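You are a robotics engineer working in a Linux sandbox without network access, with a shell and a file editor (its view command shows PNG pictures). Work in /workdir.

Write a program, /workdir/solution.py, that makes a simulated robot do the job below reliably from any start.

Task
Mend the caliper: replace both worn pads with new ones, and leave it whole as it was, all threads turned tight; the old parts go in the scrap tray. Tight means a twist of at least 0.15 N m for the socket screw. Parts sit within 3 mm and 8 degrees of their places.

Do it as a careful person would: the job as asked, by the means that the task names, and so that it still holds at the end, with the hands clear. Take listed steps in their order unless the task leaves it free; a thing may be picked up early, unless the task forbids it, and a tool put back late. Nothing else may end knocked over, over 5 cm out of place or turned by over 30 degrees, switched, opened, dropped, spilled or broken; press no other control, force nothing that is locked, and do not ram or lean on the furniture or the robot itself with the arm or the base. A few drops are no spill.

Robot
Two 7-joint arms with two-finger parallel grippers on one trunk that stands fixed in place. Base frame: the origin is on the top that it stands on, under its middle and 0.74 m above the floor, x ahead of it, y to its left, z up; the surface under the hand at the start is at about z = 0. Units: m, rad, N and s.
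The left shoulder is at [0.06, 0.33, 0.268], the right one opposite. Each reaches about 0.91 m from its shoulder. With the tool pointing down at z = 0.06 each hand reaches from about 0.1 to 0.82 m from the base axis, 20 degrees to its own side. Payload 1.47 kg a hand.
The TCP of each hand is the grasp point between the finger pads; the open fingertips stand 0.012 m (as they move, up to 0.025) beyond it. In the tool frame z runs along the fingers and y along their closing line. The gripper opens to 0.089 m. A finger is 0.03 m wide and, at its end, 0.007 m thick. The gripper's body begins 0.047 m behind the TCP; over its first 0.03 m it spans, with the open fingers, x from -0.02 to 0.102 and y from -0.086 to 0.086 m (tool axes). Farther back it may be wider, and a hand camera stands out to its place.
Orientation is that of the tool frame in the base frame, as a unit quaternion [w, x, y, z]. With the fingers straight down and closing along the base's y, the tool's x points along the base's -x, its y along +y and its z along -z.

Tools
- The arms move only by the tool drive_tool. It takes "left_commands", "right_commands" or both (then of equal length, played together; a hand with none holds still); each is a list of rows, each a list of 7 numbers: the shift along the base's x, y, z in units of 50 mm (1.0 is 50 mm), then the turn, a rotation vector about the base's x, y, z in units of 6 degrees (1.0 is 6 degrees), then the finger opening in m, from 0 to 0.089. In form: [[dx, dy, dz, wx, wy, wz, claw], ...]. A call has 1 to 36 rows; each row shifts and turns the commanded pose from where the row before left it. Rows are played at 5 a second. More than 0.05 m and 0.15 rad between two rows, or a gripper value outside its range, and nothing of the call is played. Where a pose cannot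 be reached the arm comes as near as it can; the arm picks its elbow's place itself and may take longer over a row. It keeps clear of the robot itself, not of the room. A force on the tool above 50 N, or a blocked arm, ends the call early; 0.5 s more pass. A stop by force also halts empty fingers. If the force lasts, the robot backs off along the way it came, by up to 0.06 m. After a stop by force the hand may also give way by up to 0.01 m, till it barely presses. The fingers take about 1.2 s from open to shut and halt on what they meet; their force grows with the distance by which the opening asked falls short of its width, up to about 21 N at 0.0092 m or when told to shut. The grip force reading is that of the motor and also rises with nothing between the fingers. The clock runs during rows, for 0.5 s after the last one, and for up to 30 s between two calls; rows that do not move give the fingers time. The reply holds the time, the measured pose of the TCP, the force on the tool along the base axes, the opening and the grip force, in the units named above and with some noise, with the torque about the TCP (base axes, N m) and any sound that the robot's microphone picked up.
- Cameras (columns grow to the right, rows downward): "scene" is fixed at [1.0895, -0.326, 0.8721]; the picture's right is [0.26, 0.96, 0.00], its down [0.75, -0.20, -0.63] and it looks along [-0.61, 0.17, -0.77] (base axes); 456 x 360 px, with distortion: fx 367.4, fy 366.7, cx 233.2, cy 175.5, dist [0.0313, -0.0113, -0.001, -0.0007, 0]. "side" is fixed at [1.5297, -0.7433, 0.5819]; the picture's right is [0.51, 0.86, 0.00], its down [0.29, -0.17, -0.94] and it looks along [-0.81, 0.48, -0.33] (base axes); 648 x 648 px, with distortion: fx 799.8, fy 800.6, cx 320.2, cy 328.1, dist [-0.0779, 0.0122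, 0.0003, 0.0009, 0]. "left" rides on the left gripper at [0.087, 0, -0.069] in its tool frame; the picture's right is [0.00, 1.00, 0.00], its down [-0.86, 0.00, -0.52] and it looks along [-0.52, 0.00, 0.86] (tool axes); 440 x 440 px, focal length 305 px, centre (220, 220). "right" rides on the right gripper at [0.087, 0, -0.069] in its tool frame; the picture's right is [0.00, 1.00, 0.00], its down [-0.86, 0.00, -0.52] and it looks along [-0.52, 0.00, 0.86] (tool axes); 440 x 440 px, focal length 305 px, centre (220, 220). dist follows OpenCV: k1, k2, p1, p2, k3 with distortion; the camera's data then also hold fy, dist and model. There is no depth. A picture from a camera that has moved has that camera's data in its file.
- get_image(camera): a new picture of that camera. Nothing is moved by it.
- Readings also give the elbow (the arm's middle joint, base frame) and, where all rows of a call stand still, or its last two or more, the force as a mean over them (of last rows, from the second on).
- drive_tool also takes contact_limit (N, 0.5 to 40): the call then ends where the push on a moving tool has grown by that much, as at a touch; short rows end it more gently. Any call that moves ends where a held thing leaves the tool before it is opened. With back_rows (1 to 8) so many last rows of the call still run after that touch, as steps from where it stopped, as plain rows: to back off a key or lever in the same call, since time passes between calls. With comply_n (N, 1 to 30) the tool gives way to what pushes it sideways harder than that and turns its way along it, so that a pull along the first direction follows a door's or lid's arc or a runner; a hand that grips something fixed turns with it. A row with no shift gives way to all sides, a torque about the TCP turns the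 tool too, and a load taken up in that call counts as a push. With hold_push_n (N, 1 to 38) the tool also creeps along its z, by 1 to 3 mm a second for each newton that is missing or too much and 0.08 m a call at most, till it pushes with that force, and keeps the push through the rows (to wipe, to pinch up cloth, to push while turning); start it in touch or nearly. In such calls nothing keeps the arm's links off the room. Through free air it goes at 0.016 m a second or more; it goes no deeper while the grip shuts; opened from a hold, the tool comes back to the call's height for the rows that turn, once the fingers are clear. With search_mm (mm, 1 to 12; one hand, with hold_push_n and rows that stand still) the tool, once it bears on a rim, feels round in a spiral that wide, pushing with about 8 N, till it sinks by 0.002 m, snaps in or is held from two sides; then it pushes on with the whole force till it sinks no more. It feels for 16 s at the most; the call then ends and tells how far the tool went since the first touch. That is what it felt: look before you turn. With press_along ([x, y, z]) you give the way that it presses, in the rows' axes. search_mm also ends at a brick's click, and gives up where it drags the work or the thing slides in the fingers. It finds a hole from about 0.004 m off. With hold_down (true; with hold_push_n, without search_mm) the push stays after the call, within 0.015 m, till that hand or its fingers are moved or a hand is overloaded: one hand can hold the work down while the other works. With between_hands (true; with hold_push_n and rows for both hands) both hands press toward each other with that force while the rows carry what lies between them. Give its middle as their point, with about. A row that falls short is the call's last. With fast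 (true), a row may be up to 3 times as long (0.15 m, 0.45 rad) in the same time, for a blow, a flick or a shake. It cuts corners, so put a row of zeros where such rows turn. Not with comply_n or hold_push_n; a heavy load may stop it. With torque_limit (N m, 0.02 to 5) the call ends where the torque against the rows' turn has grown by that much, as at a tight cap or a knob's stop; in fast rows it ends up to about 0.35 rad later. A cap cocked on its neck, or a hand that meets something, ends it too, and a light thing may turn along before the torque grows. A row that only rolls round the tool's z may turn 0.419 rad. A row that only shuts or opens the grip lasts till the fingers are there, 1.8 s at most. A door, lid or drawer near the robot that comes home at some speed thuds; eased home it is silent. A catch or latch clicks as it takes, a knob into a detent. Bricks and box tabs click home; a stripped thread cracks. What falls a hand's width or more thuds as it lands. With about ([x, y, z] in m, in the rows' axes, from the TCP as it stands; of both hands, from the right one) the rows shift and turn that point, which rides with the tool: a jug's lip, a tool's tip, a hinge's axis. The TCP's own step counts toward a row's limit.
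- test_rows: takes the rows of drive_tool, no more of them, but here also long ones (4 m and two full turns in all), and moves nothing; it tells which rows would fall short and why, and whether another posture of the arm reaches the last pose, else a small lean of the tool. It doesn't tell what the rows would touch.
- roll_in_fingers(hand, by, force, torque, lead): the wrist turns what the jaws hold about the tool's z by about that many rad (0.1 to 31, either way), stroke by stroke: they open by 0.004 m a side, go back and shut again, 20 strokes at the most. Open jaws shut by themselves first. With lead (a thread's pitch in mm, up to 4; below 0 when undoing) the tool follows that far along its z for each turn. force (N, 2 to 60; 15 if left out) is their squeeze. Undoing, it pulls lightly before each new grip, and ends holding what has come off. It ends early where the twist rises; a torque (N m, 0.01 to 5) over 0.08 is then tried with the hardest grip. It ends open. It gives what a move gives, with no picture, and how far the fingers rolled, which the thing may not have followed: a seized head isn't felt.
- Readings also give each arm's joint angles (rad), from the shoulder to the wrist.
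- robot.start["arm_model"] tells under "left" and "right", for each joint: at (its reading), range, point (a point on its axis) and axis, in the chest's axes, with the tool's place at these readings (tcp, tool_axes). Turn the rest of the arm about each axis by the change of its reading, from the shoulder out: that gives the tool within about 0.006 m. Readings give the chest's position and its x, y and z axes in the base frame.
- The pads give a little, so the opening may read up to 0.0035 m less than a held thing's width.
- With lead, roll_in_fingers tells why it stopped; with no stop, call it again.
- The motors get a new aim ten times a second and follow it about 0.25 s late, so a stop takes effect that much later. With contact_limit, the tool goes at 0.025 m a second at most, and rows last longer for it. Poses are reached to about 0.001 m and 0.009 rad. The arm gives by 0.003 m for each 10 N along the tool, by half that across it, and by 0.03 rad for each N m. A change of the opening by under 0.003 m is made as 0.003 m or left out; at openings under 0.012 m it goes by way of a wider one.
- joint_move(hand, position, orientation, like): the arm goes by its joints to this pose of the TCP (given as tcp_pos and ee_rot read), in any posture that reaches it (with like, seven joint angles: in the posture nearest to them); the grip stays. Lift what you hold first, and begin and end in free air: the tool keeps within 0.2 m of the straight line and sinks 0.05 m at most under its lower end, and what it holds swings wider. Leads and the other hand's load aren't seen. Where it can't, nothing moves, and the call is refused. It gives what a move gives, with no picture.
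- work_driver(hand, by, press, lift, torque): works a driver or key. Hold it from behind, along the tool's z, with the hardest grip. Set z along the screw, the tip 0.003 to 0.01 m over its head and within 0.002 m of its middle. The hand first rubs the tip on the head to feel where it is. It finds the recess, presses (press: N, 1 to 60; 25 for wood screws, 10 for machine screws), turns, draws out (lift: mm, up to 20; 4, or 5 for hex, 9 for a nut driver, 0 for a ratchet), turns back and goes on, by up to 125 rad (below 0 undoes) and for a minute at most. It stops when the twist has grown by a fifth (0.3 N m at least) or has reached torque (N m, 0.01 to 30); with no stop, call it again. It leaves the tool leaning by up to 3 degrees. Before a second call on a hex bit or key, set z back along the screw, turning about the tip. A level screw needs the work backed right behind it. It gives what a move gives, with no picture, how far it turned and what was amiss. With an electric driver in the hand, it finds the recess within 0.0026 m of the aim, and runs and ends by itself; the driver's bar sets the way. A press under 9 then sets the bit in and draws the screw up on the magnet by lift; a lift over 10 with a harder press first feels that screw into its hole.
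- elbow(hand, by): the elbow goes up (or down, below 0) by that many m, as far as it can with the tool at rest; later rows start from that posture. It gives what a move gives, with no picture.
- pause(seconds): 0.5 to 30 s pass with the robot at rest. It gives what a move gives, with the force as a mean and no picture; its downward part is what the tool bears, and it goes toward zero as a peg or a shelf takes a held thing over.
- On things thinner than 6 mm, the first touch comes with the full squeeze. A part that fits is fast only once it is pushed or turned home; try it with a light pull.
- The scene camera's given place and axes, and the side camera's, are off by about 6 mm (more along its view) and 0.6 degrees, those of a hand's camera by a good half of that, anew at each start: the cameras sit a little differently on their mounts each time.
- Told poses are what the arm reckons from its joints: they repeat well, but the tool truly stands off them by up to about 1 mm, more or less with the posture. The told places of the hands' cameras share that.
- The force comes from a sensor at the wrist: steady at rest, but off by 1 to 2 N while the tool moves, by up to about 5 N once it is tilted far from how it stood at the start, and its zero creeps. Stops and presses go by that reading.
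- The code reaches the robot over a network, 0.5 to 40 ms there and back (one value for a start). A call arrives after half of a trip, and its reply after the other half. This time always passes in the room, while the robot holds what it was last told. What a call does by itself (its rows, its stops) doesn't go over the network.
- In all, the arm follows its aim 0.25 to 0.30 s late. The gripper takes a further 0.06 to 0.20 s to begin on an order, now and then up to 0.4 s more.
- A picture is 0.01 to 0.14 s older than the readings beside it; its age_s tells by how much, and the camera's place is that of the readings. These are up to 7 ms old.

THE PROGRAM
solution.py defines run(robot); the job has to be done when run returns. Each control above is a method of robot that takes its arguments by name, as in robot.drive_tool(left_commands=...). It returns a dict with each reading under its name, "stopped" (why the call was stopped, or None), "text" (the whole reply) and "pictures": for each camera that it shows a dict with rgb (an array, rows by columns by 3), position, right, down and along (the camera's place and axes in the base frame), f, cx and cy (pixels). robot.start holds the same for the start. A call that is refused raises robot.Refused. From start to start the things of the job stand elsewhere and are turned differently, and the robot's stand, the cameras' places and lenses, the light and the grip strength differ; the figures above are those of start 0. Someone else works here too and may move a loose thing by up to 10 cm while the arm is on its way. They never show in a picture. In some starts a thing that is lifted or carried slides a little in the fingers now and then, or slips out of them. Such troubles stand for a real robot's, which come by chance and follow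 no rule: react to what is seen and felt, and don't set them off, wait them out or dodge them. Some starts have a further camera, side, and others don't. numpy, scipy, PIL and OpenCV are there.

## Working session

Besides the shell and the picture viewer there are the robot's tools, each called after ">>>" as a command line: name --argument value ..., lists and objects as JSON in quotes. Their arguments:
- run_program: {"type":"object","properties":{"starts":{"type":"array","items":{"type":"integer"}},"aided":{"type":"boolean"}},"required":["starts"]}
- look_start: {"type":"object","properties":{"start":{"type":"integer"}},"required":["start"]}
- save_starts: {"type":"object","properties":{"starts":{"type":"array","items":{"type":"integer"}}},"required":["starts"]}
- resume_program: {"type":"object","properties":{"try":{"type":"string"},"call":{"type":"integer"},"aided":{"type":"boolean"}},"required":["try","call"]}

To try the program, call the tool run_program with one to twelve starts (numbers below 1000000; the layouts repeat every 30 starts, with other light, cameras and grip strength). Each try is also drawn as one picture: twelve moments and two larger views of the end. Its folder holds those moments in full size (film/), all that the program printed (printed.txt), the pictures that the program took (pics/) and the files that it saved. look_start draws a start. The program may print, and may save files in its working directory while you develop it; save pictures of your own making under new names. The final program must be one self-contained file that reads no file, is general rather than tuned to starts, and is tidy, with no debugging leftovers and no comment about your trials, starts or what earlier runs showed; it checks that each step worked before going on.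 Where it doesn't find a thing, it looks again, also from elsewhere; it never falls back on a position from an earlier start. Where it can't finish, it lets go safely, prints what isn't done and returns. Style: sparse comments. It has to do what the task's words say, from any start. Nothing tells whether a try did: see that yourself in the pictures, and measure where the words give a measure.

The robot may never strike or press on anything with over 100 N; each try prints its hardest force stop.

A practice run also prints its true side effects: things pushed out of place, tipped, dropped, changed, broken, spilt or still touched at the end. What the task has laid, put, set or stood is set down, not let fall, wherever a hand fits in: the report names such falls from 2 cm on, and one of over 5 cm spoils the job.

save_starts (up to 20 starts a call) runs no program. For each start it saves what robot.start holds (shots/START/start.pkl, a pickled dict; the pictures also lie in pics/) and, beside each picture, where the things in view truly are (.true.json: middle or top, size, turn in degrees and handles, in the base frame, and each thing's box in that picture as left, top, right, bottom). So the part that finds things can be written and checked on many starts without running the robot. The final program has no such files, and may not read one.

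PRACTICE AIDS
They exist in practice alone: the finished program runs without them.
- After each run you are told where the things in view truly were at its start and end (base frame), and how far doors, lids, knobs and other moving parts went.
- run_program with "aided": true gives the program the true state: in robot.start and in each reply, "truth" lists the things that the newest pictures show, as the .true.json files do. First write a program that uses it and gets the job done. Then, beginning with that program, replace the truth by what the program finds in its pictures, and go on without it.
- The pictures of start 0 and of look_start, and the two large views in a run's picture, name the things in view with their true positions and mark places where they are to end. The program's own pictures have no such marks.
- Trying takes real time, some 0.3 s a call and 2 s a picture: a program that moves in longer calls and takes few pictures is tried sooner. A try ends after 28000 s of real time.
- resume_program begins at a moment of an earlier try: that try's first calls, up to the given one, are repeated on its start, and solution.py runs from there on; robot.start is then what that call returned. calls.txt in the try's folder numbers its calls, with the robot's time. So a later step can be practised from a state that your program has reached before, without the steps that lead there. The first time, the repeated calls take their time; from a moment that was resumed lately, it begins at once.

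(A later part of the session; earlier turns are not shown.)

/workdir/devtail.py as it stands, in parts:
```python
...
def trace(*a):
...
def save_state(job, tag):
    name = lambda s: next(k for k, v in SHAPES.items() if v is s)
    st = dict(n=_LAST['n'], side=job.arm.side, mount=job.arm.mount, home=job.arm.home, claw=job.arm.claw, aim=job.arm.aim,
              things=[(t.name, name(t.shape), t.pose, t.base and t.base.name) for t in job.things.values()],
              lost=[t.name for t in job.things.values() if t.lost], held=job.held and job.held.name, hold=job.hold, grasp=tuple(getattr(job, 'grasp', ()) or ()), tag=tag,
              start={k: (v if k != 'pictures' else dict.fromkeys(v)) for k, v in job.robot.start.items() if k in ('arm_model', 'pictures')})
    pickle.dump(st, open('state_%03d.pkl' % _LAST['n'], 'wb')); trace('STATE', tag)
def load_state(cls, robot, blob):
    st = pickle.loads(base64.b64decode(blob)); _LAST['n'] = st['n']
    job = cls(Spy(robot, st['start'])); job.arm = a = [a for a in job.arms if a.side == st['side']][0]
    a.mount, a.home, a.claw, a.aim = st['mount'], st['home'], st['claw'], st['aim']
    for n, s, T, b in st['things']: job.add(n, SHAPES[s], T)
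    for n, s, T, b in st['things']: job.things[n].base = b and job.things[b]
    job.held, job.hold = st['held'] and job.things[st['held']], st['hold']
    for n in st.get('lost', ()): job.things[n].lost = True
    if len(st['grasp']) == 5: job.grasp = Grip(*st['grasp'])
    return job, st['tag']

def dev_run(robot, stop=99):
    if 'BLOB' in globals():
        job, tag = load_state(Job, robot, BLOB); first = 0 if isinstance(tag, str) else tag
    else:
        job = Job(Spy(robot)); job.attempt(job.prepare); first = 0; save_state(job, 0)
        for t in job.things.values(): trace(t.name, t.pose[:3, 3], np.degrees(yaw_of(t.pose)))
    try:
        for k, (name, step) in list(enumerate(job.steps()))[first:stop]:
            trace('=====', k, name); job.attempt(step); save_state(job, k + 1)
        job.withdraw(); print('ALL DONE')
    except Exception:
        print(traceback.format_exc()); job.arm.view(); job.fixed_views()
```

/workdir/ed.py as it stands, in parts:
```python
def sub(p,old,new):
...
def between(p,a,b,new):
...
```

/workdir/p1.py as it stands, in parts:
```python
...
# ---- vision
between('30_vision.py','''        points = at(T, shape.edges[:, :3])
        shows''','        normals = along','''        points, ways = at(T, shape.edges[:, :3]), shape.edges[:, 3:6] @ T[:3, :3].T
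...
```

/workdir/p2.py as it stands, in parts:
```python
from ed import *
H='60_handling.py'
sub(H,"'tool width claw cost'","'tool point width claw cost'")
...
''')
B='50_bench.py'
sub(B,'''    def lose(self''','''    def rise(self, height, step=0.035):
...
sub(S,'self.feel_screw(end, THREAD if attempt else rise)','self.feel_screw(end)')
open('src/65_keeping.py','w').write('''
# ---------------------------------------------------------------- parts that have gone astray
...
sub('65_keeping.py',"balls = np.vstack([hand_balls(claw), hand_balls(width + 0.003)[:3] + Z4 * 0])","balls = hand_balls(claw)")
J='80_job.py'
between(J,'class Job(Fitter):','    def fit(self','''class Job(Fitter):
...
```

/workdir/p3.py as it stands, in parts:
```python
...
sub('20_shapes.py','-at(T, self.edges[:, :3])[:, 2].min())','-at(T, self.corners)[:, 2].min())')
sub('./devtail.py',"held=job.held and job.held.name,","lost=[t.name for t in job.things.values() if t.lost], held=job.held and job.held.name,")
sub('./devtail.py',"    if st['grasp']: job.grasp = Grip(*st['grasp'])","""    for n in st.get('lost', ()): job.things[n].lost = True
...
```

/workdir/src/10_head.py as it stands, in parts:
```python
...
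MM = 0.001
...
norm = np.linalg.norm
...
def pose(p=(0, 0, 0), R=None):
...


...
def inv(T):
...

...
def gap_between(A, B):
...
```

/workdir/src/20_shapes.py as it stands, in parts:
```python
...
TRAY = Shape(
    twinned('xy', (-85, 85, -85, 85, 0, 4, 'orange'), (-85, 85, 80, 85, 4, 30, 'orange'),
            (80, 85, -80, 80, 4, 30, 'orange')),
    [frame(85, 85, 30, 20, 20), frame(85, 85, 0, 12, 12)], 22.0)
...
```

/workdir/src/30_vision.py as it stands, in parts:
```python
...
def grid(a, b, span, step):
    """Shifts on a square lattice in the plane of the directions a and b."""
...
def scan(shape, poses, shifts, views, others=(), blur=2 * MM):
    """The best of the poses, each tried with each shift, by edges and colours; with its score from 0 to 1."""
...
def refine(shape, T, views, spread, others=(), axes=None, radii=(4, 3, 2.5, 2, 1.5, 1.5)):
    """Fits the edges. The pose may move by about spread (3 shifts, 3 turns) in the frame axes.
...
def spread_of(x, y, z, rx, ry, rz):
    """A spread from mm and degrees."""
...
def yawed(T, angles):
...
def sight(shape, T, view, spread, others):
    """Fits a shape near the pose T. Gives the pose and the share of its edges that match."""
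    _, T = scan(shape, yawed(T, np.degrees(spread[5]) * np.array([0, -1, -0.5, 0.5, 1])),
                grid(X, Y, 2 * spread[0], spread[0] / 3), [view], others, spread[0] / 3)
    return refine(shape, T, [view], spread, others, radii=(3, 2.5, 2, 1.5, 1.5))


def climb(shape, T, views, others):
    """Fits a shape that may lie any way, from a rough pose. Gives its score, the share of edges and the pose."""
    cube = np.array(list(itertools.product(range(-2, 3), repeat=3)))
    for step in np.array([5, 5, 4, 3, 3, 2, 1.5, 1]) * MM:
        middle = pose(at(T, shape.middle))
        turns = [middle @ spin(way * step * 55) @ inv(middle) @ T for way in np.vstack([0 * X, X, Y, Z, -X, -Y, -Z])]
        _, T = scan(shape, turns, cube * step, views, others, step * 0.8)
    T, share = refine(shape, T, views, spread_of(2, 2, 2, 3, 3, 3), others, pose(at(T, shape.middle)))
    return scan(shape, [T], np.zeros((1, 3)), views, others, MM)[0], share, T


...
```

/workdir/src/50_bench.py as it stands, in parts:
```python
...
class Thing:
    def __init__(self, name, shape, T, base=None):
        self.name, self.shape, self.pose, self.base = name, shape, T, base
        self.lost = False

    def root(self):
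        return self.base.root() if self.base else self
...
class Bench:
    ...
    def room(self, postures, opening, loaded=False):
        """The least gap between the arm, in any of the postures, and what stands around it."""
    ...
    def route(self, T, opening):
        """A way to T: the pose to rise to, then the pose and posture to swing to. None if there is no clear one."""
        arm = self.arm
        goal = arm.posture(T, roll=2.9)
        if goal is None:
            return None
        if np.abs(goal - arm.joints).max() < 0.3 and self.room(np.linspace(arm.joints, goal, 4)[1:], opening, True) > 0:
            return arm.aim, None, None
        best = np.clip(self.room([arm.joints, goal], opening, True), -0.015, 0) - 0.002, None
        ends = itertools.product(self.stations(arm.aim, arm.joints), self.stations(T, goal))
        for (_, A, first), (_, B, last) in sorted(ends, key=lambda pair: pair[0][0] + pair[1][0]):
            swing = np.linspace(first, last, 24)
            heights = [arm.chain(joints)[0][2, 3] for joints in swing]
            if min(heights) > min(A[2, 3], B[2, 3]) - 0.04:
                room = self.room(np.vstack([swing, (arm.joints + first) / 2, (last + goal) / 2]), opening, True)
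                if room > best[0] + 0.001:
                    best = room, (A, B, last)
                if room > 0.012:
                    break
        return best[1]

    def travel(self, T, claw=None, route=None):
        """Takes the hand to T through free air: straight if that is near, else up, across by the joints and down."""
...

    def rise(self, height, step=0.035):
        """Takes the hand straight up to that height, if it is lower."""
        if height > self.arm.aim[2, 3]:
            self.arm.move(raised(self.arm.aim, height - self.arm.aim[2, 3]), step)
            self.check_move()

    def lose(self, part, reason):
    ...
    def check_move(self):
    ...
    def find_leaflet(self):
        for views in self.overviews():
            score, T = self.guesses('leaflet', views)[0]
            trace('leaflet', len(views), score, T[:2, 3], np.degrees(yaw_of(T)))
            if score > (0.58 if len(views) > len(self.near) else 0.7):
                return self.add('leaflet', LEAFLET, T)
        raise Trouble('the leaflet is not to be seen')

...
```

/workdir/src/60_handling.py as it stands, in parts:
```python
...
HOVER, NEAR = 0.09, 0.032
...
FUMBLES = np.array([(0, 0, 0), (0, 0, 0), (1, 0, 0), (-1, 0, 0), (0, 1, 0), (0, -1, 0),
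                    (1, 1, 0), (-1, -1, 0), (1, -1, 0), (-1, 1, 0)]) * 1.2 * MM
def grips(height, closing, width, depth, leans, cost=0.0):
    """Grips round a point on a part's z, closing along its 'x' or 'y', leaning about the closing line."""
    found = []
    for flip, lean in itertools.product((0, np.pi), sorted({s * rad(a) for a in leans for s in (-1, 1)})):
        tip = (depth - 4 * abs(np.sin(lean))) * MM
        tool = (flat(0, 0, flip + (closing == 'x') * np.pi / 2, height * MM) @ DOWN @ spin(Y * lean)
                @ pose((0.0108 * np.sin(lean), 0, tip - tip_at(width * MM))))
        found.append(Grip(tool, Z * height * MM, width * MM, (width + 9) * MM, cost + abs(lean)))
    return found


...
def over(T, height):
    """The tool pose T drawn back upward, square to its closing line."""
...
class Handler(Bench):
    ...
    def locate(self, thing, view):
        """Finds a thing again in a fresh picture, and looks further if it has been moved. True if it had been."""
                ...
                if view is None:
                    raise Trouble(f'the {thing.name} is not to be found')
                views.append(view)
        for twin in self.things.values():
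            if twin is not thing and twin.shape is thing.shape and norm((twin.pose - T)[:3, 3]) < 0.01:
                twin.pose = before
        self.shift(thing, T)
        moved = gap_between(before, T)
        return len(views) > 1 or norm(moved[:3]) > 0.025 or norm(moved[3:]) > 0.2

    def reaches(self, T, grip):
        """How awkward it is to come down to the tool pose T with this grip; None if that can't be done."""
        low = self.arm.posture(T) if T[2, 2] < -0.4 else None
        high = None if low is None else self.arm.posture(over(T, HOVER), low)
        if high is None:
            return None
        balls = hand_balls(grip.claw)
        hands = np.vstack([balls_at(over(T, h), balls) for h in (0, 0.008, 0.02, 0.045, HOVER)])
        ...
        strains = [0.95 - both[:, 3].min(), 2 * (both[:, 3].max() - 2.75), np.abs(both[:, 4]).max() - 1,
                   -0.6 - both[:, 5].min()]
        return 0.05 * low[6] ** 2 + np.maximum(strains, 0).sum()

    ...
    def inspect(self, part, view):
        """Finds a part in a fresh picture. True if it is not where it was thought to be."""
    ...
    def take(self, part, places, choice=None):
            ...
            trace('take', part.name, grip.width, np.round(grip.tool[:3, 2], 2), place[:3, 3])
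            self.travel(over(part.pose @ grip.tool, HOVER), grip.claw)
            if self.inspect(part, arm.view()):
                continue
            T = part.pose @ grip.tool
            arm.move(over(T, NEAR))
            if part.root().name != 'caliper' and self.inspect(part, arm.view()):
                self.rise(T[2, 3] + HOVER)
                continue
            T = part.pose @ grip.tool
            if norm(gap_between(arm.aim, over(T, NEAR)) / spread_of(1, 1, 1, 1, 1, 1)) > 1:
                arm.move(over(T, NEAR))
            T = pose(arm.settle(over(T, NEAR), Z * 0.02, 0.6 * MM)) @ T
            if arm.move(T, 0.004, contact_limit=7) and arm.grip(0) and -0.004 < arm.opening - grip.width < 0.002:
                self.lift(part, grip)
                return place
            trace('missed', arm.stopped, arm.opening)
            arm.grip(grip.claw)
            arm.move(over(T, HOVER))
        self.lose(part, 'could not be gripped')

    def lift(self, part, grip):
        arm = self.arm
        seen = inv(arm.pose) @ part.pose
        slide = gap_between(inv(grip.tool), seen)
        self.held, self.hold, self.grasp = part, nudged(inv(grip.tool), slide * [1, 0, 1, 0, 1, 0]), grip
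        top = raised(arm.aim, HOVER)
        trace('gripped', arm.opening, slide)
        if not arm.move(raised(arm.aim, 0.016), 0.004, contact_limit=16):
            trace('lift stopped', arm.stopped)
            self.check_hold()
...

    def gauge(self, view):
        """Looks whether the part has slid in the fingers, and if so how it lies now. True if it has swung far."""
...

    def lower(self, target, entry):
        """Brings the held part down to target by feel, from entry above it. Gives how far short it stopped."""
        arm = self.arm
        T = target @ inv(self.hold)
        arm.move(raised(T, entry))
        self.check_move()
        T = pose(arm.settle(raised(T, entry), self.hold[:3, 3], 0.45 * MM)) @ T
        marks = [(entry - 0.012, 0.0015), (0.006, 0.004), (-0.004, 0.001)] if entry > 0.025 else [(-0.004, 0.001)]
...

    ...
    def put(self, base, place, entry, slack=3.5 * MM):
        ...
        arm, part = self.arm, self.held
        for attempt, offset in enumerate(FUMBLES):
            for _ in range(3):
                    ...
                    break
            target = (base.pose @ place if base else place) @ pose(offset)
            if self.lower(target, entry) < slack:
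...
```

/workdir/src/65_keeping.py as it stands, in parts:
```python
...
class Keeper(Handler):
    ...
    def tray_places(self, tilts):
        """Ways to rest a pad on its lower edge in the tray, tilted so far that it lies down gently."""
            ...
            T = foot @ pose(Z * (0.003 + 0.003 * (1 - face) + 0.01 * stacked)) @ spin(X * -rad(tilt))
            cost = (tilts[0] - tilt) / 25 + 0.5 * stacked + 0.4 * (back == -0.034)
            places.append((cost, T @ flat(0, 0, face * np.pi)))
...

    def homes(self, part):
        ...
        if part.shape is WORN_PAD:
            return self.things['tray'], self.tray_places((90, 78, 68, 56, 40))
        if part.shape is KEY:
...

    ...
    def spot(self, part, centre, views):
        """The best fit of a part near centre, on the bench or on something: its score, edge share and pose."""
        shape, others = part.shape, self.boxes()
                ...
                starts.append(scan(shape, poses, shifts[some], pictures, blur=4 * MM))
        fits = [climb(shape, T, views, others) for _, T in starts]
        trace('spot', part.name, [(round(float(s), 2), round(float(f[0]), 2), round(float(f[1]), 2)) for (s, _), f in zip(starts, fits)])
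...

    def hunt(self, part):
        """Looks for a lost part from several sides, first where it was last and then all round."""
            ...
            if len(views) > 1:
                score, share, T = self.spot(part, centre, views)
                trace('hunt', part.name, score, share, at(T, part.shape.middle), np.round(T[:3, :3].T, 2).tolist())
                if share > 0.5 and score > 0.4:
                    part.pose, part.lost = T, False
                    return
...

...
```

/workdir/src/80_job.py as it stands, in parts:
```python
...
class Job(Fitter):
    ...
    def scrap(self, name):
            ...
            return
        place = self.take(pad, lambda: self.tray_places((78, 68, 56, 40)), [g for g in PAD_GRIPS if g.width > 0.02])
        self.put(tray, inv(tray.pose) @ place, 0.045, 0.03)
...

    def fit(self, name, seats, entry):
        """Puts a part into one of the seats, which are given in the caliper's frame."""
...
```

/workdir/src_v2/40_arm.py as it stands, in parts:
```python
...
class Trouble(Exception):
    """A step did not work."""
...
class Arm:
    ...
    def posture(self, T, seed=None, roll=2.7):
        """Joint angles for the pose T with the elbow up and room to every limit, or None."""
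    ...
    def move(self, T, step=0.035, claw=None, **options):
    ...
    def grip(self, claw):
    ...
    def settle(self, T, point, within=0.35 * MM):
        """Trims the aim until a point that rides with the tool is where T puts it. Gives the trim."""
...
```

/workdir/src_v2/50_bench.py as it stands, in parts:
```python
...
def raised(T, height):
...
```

View /workdir/v/a.png

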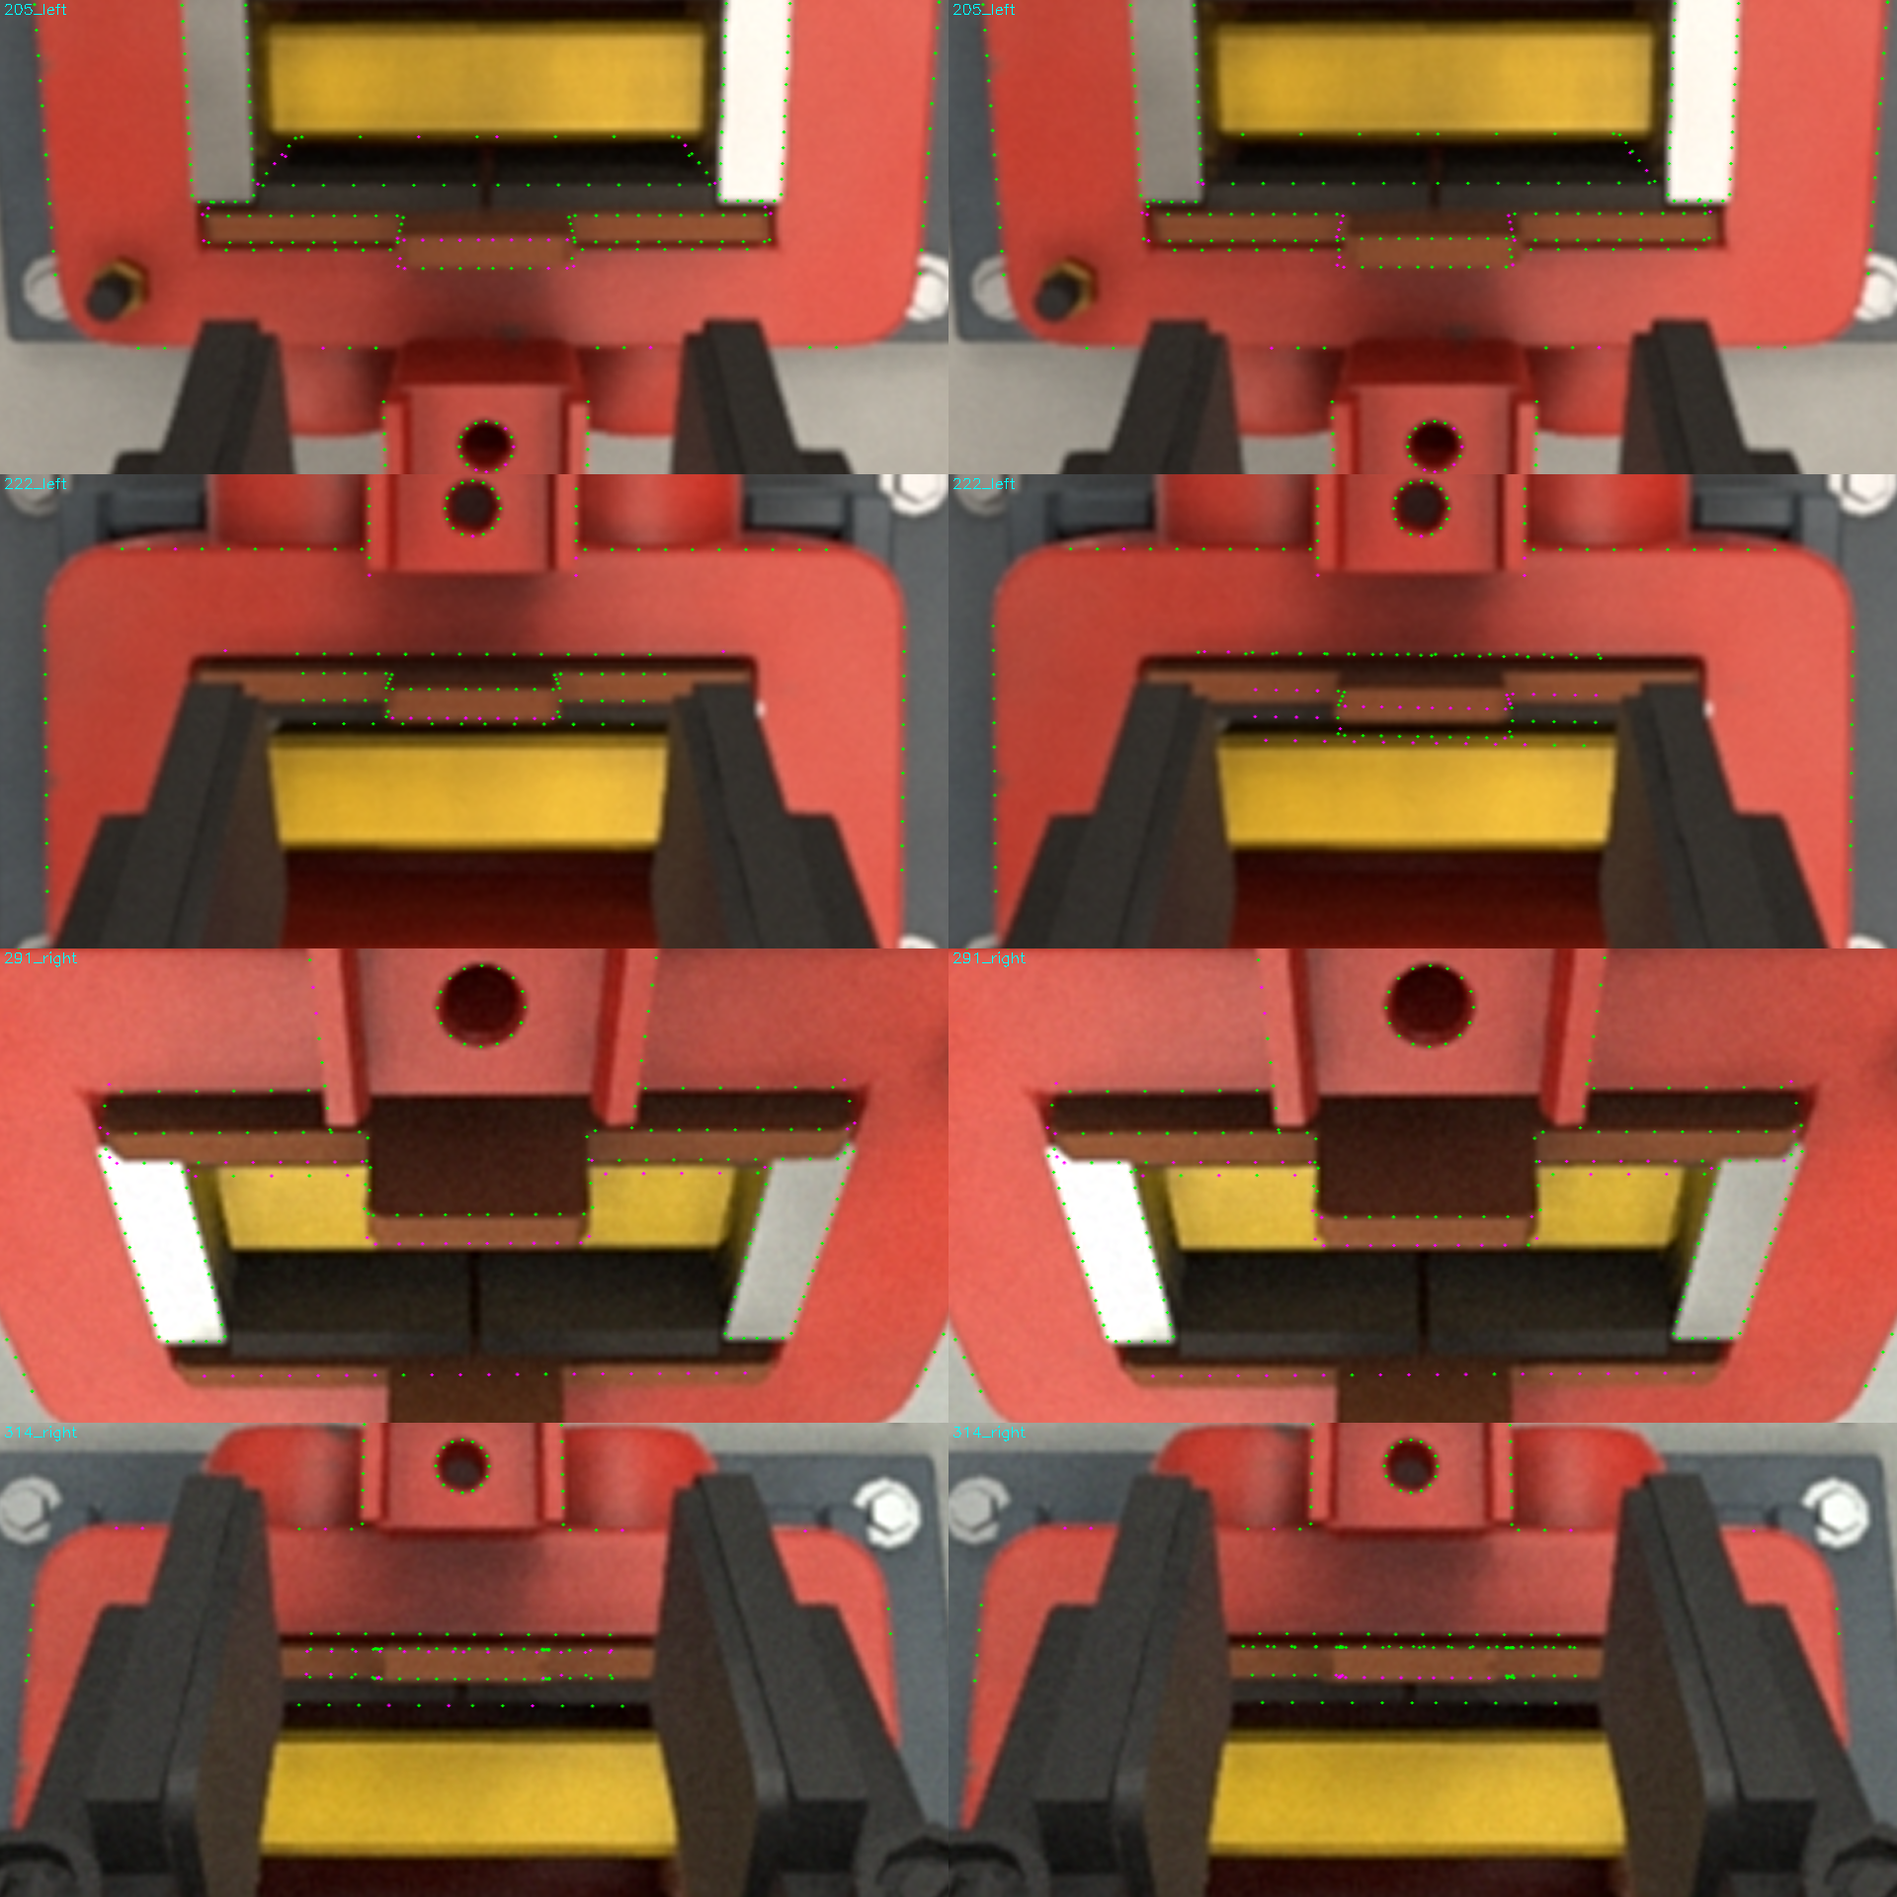

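```bash
cd /workdir && cat > p4.py <<'E'
from ed import *
between('30_vision.py','    _, T = scan(shape, yawed(T, np.degrees(spread[5])','def climb','''    _, found = scan(shape, yawed(T, np.degrees(spread[5]) * np.array([0, -1, -0.5, 0.5, 1])),
                    grid(X, Y, 2 * spread[0], spread[0] / 3), [view], others, spread[0] / 3)
    kept, moved = (refine(shape, start, [view], spread, others, radii=(3, 2.5, 2, 1.5, 1.5)) for start in (T, found))
    return moved if moved[1] > kept[1] + 0.05 else kept


''')
B='50_bench.py'
sub(B,'''        self.lost = False
''','''        self.lost = False
        self.seats = [(base, inv(base.pose) @ T)] if base else []
''')
sub(B,'''        if goal is None:
            return None
''','''        if goal is None or self.room([goal], opening) < -0.004:
            return None
''')
sub(B,"if score > (0.58 if len(views) > len(self.near) else 0.7):","if score > 0.6:")
sub(B,'''    def rise(self''','''    def approach(self, T, by, claw=None):
        """Moves straight to T if that is close, else travels to the pose by first."""
        gap = gap_between(self.arm.aim, T)
        if norm(gap[:2]) > 0.04 or abs(gap[2]) > 0.07 or norm(gap[3:]) > 0.25:
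            self.travel(by, claw)
        if norm(gap_between(self.arm.aim, T) / spread_of(1, 1, 1, 1, 1, 1)) > 1:
            self.arm.move(T)
            self.check_move()

    def rise(self''')
H='60_handling.py'
sub(H,"cost + abs(lean)))","cost + abs(lean) + 2 * lean ** 2))")
sub(H,"return len(views) > 1 or norm(moved[:3])","return norm(moved[:3])")
sub(H,'''                   -0.6 - both[:, 5].min()]''','''                   -0.6 - both[:, 5].min(), -1.5 * (T[2, 0] + 0.2)]''')
between(H,"            self.travel(over(part.pose @ grip.tool, HOVER), grip.claw)","    def lift",'''            self.travel(over(part.pose @ grip.tool, HOVER), grip.claw)
            for height in (HOVER,) if part.root().name == 'caliper' else (HOVER, NEAR):
                T = part.pose @ grip.tool
                if height < HOVER:
                    self.approach(over(T, height), over(T, HOVER), grip.claw)
                if self.inspect(part, arm.view()):
                    break
            else:
                if self.pinch(part.pose @ grip.tool, grip):
                    self.lift(part, grip)
                    return place
            self.rise(T[2, 3] + HOVER)
        self.lose(part, 'could not be gripped')

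    def pinch(self, T, grip):
        """Comes down to the tool pose T and shuts the fingers. True if they then stand at the grip's width."""
        arm = self.arm
        self.approach(over(T, NEAR), over(T, HOVER), grip.claw)
        T = pose(arm.settle(over(T, NEAR), Z * 0.02, 0.6 * MM)) @ T
        if arm.move(T, 0.004, contact_limit=7) and arm.grip(0) and -0.004 < arm.opening - grip.width < 0.002:
            return True
        trace('missed', arm.stopped, arm.opening)
        arm.grip(grip.claw)
        arm.move(over(T, NEAR))
        return False

''')
sub(H,"trace('gripped', arm.opening, slide)","trace('gripped', arm.opening, slide, arm.force)")
sub(H,"trace('lift stopped', arm.stopped)","trace('lift stopped', arm.stopped, arm.force)")
sub(H,'''    def lower(self''','''    def tool_for(self, target):
        """The tool pose that brings the held part to target, if the arm has room there."""
        T = target @ inv(self.hold)
        joints = self.arm.posture(T, roll=2.9)
        if joints is None or self.room([joints], self.arm.opening) < -0.002:
            raise Trouble(f'there is no room to set the {self.held.name} down as it is held')
        return T

    def lower(self''')
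sub(H,'''        T = target @ inv(self.hold)
        arm.move(raised(T, entry))
        self.check_move()
''','''        T = self.tool_for(target)
        self.approach(raised(T, entry), raised(T, entry + 0.012))
''')
between(H,"        for attempt, offset in enumerate(FUMBLES):","            target = (base.pose @ place if base else place) @ pose(offset)",'''        part.seats += [(base, place)] if base else []
        for attempt, offset in enumerate(FUMBLES):
            for _ in range(3):
                self.travel(raised(self.tool_for(base.pose @ place if base else place), entry + 0.012))
                view = arm.view()
                swung = self.gauge(view)
                if base and base.shape is TRAY:
                    place, swung = pose(place[:3, 3], (inv(base.pose) @ arm.pose @ self.hold)[:3, :3]), False
                if not swung and not (base and self.locate(base, view)):
                    break
''')
K='65_keeping.py'
sub(K,"cost = (tilts[0] - tilt) / 25 +","cost = max(56 - tilt, 0) / 40 +")
sub(K,"self.tray_places((90, 78, 68, 56, 40))","self.tray_places((90, 75, 56, 40, 20))")
sub('80_job.py',"self.tray_places((78, 68, 56, 40))","self.tray_places((56, 46, 36, 20))")
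sub(K,'''        """The best fit of a part near centre, on the bench or on something: its score, edge share and pose."""''','''        """The best fit of a part in one of its seats or lying near centre: score, edge share, pose and base."""''')
between(K,"        fits = [climb(","    def hunt",'''        fits = [(*climb(shape, T, views, others), None) for _, T in starts]
        for base, seat in part.seats:
            T, share = refine(shape, base.pose @ seat, views, spread_of(1.5, 1.5, 0.7, 2, 0.7, 1.5), others)
            fits.append((scan(shape, [T], np.zeros((1, 3)), views, others, MM)[0] + 0.1, share, T, base))
        trace('spot', part.name, [round(float(s), 2) for s, _ in starts], [(round(float(f[0]), 2), round(float(f[1]), 2)) for f in fits])
        return max(fits, key=lambda fit: fit[0] + fit[1])

''')
sub(K,"score, share, T = self.spot(","score, share, T, base = self.spot(")
sub(K,"part.pose, part.lost = T, False","part.pose, part.base, part.lost = T, base, False")
sub(K,"trace('hunt', part.name, score, share,","trace('hunt', part.name, score, share, base and base.name,")
sub('./devtail.py',"lost=[t.name","seats={t.name: [(b.name, T) for b, T in t.seats] for t in job.things.values()}, lost=[t.name")
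sub('./devtail.py',"    for n in st.get('lost', ())","""    for t in job.things.values():
        t.seats = [(job.things[b], T) for b, T in st['seats'][t.name]] if 'seats' in st else [(t.base, inv(t.base.pose) @ t.pose)] if t.base else []
    for n in st.get('lost', ())""")
E
python3 p4.py; python3 t18.py; (python3 mock.py $(seq 0 14) > m1.txt 2>&1 & python3 mock.py $(seq 15 29) > m2.txt 2>&1; wait); cat m1.txt m2.txt | sed 's/ (guessed[^)]*)//g; s/key w18 lean[0-9>-]* tilt0|\?//g; s/ tilt0//g; s/spring[12] w35 lean0->0|//g; s/bar w24 lean0->0|//g; s/jointjump[^|]*|//g; s/sweep 300|//g; s/ w30 lean/ /g; s/pad//g' | cut -c1-200; f=runs/021_start112/printed.txt; n=$(grep -n "===== 1 " $f | head -1 | cut -d: -f1); m=$(grep -n "===== 2 " $f | head -1 | cut -d: -f1); sed -n "$n,${m}p" $f | grep -v drawn | cut -c1-150
```

```text
021_start111 worn pad 1 0.8763636363636363 0.819672131147541 [  0.1041  -0.5935  -0.0878 -16.3663  -0.7388   0.2249]
021_start111 worn pad 2 0.9137931034482759 0.7777777777777778 [ 0.1357 -0.4126  0.0606 -5.4287  0.2272  1.439 ]
021_start112 worn pad 1 0.8051470588235294 0.5154639175257731 [  0.156   -0.9526  -0.0547 -20.4782  -1.1815  -5.3061]
021_start112 worn pad 2 0.9074074074074074 0.7380952380952381 [ -0.0226  -1.1455   0.0532 -14.2955  -0.0183   0.2716]
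0 OK 6s cpu worn1 0->56 tilt56|worn2 0->56 tilt56|new1 0->0|new2 0->0|
1 OK 6s cpu worn1 10->46 tilt56|worn2 0->56 tilt56|new1 20->20|new2 10->10|
2 OK 6s cpu worn1 0->46 tilt46|worn2 10->46 tilt56|new1 0->0|new2 0->0|
3 OK 6s cpu worn1 10->46 tilt56|worn2 10->46 tilt56|new1 0->0|new2 0->0|
4 OK 5s cpu worn1 0->46 tilt46|worn2 10->26 tilt36|new1 0->0|new2 0->0|
5 OK 6s cpu sweep 240|sweep 240|worn1 0->56 tilt56|worn2 0->46 tilt46|new1 0->0|new2 0->0|
6 OK 5s cpu worn1 0->56 tilt56|worn2 0->56 tilt56|new1 10->10|new2 0->0|
7 OK 5s cpu worn1 10->46 tilt56|worn2 10->36 tilt46|new1 0->0|new2 0->0|
8 OK 6s cpu worn1 0->46 tilt46|worn2 0->46 tilt46|new1 w5 lean15->15|new2 w5 lean8->8|
9 OK 6s cpu worn1 0->56 tilt56|worn2 0->56 tilt56|new1 0->0|new2 0->0|
10 OK 7s cpu worn1 0->56 tilt56|worn2 10->36 tilt46|new1 20->20|new2 10->10|
11 OK 7s cpu worn1 10->66 tilt56|worn2 10->36 tilt46|new1 10->10|new2 0->0|
12 OK 6s cpu worn1 10->46 tilt56|worn2 10->46 tilt56|new1 10->10|new2 0->0|
13 OK 9s cpu worn1 10->36 tilt46|worn2 0->46 tilt46|new1 0->0|new2 0->0|
14 OK 12s cpu sweep 120|sweep 240|worn1 0->46 tilt46|worn2 0->36 tilt36|new1 0->0|new2 w5 lean0->0|
15 OK 6s cpu worn1 10->46 tilt56|worn2 10->36 tilt46|new1 0->0|new2 0->0|
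16 OK 6s cpu worn1 0->46 tilt46|worn2 10->26 tilt36|new1 0->0|new2 0->0|
17 OK 5s cpu worn1 0->46 tilt46|worn2 10->26 tilt36|new1 0->0|new2 0->0|
18 OK 7s cpu worn1 10->36 tilt46|worn2 10->36 tilt46|new1 10->10|new2 0->0|
19 OK 5s cpu worn1 0->56 tilt56|worn2 0->56 tilt56|new1 10->10|new2 0->0|
20 OK 4s cpu worn1 10->46 tilt56|worn2 10->46 tilt56|new1 0->0|new2 0->0|
21 OK 8s cpu worn1 10->36 tilt46|worn2 10->46 tilt56|new1 0->0|new2 0->0|
22 OK 5s cpu worn1 10->46 tilt56|worn2 0->56 tilt56|new1 20->20|new2 10->10|
23 OK 6s cpu worn1 0->56 tilt56|worn2 0->56 tilt56|new1 0->0|new2 0->0|
24 OK 7s cpu worn1 0->46 tilt46|worn2 10->46 tilt56|new1 0->0|new2 0->0|
25 OK 6s cpu worn1 10->26 tilt36|worn2 0->36 tilt36|new1 10->10|new2 10->10|
26 OK 7s cpu worn1 10->36 tilt46|worn2 0->46 tilt46|new1 0->0|new2 0->0|
27 OK 7s cpu worn1 10->46 tilt56|worn2 10->36 tilt46|new1 10->10|new2 0->0|
28 OK 7s cpu worn1 0->46 tilt46|worn2 10->46 tilt56|new1 0->0|new2 0->0|
29 OK 11s cpu sweep 120|sweep 240|worn1 0->46 tilt46|worn2 0->36 tilt36|new1 0->0|new2 10->10|
[78 151s] ===== 1 undo screw 2
[80 154s] gauge key 0.8554 [-0.7 -0.2  0.3  0.   4.7  1. ] 0.018 False
[80 154s] locate holder 0.8468 [-0.2 -0.8 -0.2  0.5  0.8  3.7]
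[82 160s]   <drive_tool> stopped in row 23 (right hand): TOUCH
[82 160s] lowered key -0.0003 stopped in row 23 (right hand): TOUCHu [ 0.  -0.4  0.4] [ 0.5 -0.1 -0.3 -1.9 -4.7  1.9]
[83 160s] locate holder 0.8191 [ 0.4  0.3 -0.  -1.2  1.1  0.8]
[85 163s] take key 0.018 [ 0.  0. -1.] [ 0.1378 -0.0459  0.006 ]
[87 164s] locate holder 0.689 [ 2.5 -0.9  0.3 10.1  2.7  3.9]
[87 164s] inspect key 0.913 [ -1.5  -0.1   0.4   1.3  16.2 -10. ]
[89 165s] locate holder 0.5885 [-0.3  0.4 -0.4  3.3  2.7 -3.5]
[89 165s] inspect key 0.6638 [-1.3  0.2 -0.   4.5 14.2  1.7]
[92 170s] gripped 0.018 [ 0.9 -0.4 -0.3 -4.5  0.9 -2.4]
[94 172s]   <drive_tool> stopped in row 4 (right hand): the held thing left the tool; the comma
[94 172s] TROUBLE the key has slipped out of the fingers
[102 184s] spot key [(0.51, 0.73, 0.86), (0.28, 0.24, 0.18), (0.45, 0.45, 0.28)]
[102 184s] hunt key 0.7332 0.863 [ 0.1332 -0.0443  0.0539] [[0.13, 0.99, -0.06], [-0.99, 0.13, -0.06], [-0.05, 0.07, 1.0]]
[102 184s] take key 0.018 [ 0.  0. -1.] [ 0.1354 -0.0476  0.0065]
[105 189s] locate key 0.8629 [-0.2  0.1  0.5 -0.9  0.2 -1.5]
[107 190s] locate key 0.7155 [-0.   0.1  0.1 -0.5  0.6 -2.6]
[109 194s] gripped 0.018 [-0.1  0.5  0.1  3.1  0.4  4.9]
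[113 201s] gauge wide 14 0.494 0.5139 [  4.    0.2  -4.8  14.6 -98.5  -5.7]
[113 201s] gauge wide 80 0.494 0.5139 [  4.    0.2  -4.8  14.6 -98.5  -5.7]
[113 201s] gauge key 0.494 [-0.1 -0.  -3.   4.2  1.8  0.6] 0.018 False
[113 201s] SLID
[115 205s] felt 0.0024 [-0.46  0.62  3.88]
[117 209s] felt 0.0007 [-0.35  0.25  1.79]
[120 215s] stroke [-0.2916  0.1394  0.7579] [-1.3  0.7  4.2] [ 0.1   0.07 -0.01] [-0.752 -1.709] None
[123 223s] stroke [-0.2825 -0.2131  2.0596] [-1.5 -0.3  3.6] [ 0.01  0.14 -0.02] [-0.719 -1.782] None
[126 232s] stroke [-0.4374 -0.1361  2.8584] [-1.5  0.4  5.8] [ 0.09  0.11 -0.01] [-0.693 -1.845] None
[129 241s] stroke [-0.4451 -0.3057  3.9598] [-1.1  0.7  5.8] [ 0.2   0.13 -0.01] [-0.667 -1.897] None
[132 249s] stroke [-0.3022 -0.4274  4.8589] [-1.5  0.7  5.9] [ 0.11  0.13 -0.02] [-0.649 -1.93 ] None
[135 258s] stroke [-0.3022 -0.1274  8.9589] [-1.7 -0.1  5.2] [ 0.12  0.14 -0.02] [-0.632 -1.941] None
[138 266s] gauge wide 14 0.4756 0.6706 [ 0.8 -0.1 -3.9 -3.8 -6.7 -0.4]
[138 266s] gauge key 0.6706 [ 0.8 -0.  -3.9 -3.2 -7.  -0.4] 0.018 False
[138 266s] SLID
[140 270s] felt -0.0008 [-0.6   0.14  2.77]
[142 274s] felt 0.0135 [-0.71  0.83  4.1 ]
[145 280s] stroke [ 0.1307 -0.3309 13.5493] [ 0.  -0.2  5.8] [ 0.04 -0.04 -0.02] [-0.735 -1.684] None
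[148 284s] gauge wide 14 0.4268 0.7073 [ -1.9  -3.9  -5.4 -97.8  35.7   0.3]
[148 284s] gauge key 0.7073 [   4.2   -0.7   -5.4   -8.8 -103.8   -0.8] 0.018 False
[148 284s] SLID
[150 285s] gauge wide 14 0.6951 0.8333 [  1.6   4.1  -0.6  92.7 -31.1   3. ]
[150 285s] gauge key 0.8333 [-4.4  0.5 -0.6  5.8 97.7  2.7] 0.018 False
[150 285s] SLID
[152 285s] gauge key 0.8333 [ 0.4 -0.1 -0.4  0.9 -2.3  1.1] 0.018 False
[152 285s] locate holder 0.8807 [-4.4  0.3  0.2 -1.7  0.3 14.6]
[158 295s]   <drive_tool> stopped in row 23 (right hand): TOUCH
[158 295s] lowered key -0.0004 stopped in row 23 (right hand): TOUCHu [-0.2 -0.4  0.7] [ 0.4 -0.2 -0.4 -3.4 -1.9 -4.2]
[159 295s] locate holder 0.8404 [-0.3 -0.   0.3 -2.2  0.5 -0.8]
[161 298s] take key 0.018 [ 0.  0. -1.] [ 0.1359 -0.0466  0.0063]
[163 299s] locate holder 0.6101 [-3.9  0.8 -0.1 -2.  -1.3 -0.6]
[163 299s] inspect key 0.7339 [ 1.4  1.9  1.  -7.4 -7.7 -2.4]
[165 300s] locate holder 0.6411 [-0.1 -0.1 -0.1 -1.9  0.6  1.6]
[165 300s] inspect key 0.7155 [-0.6 -0.5 -0.  -4.3  6.3 -1.5]
[167 304s] gripped 0.018 [-0.2  0.1  0.4 -2.9 -7.1  1.2]
[171 311s] gauge wide 14 0.6709 0.6429 [ -1.   -1.3  -0.2 -10.2   3.8   1.2]
[171 311s] gauge key 0.6709 [-0.5 -0.8 -0.5 -6.4  1.2  1.4] 0.018 False
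[173 315s] felt 0.0011 [-1.11 -0.09  3.31]
[175 318s] felt 0.0071 [-0.97  0.44  3.31]
[178 325s] stroke [-1.6503  0.521   7.1544] [-2.9  0.6  2. ] [ 0.13  0.24 -0.02] [-0.754 -1.709] None
[181 329s] gauge wide 14 0.6164 0.6438 [  1.    1.7   0.9  14.5 -12.9   5.2]
[181 329s] gauge key 0.6164 [-0.6  1.3  0.7 14.9  4.9  3.2] 0.018 False
[183 333s] felt -0.0004 [-0.43  0.01  2.69]
[185 336s] felt 0.0078 [-0.75  0.39  3.24]
[186 338s] STATE 2
[186 338s] ===== 2 put the key down
```

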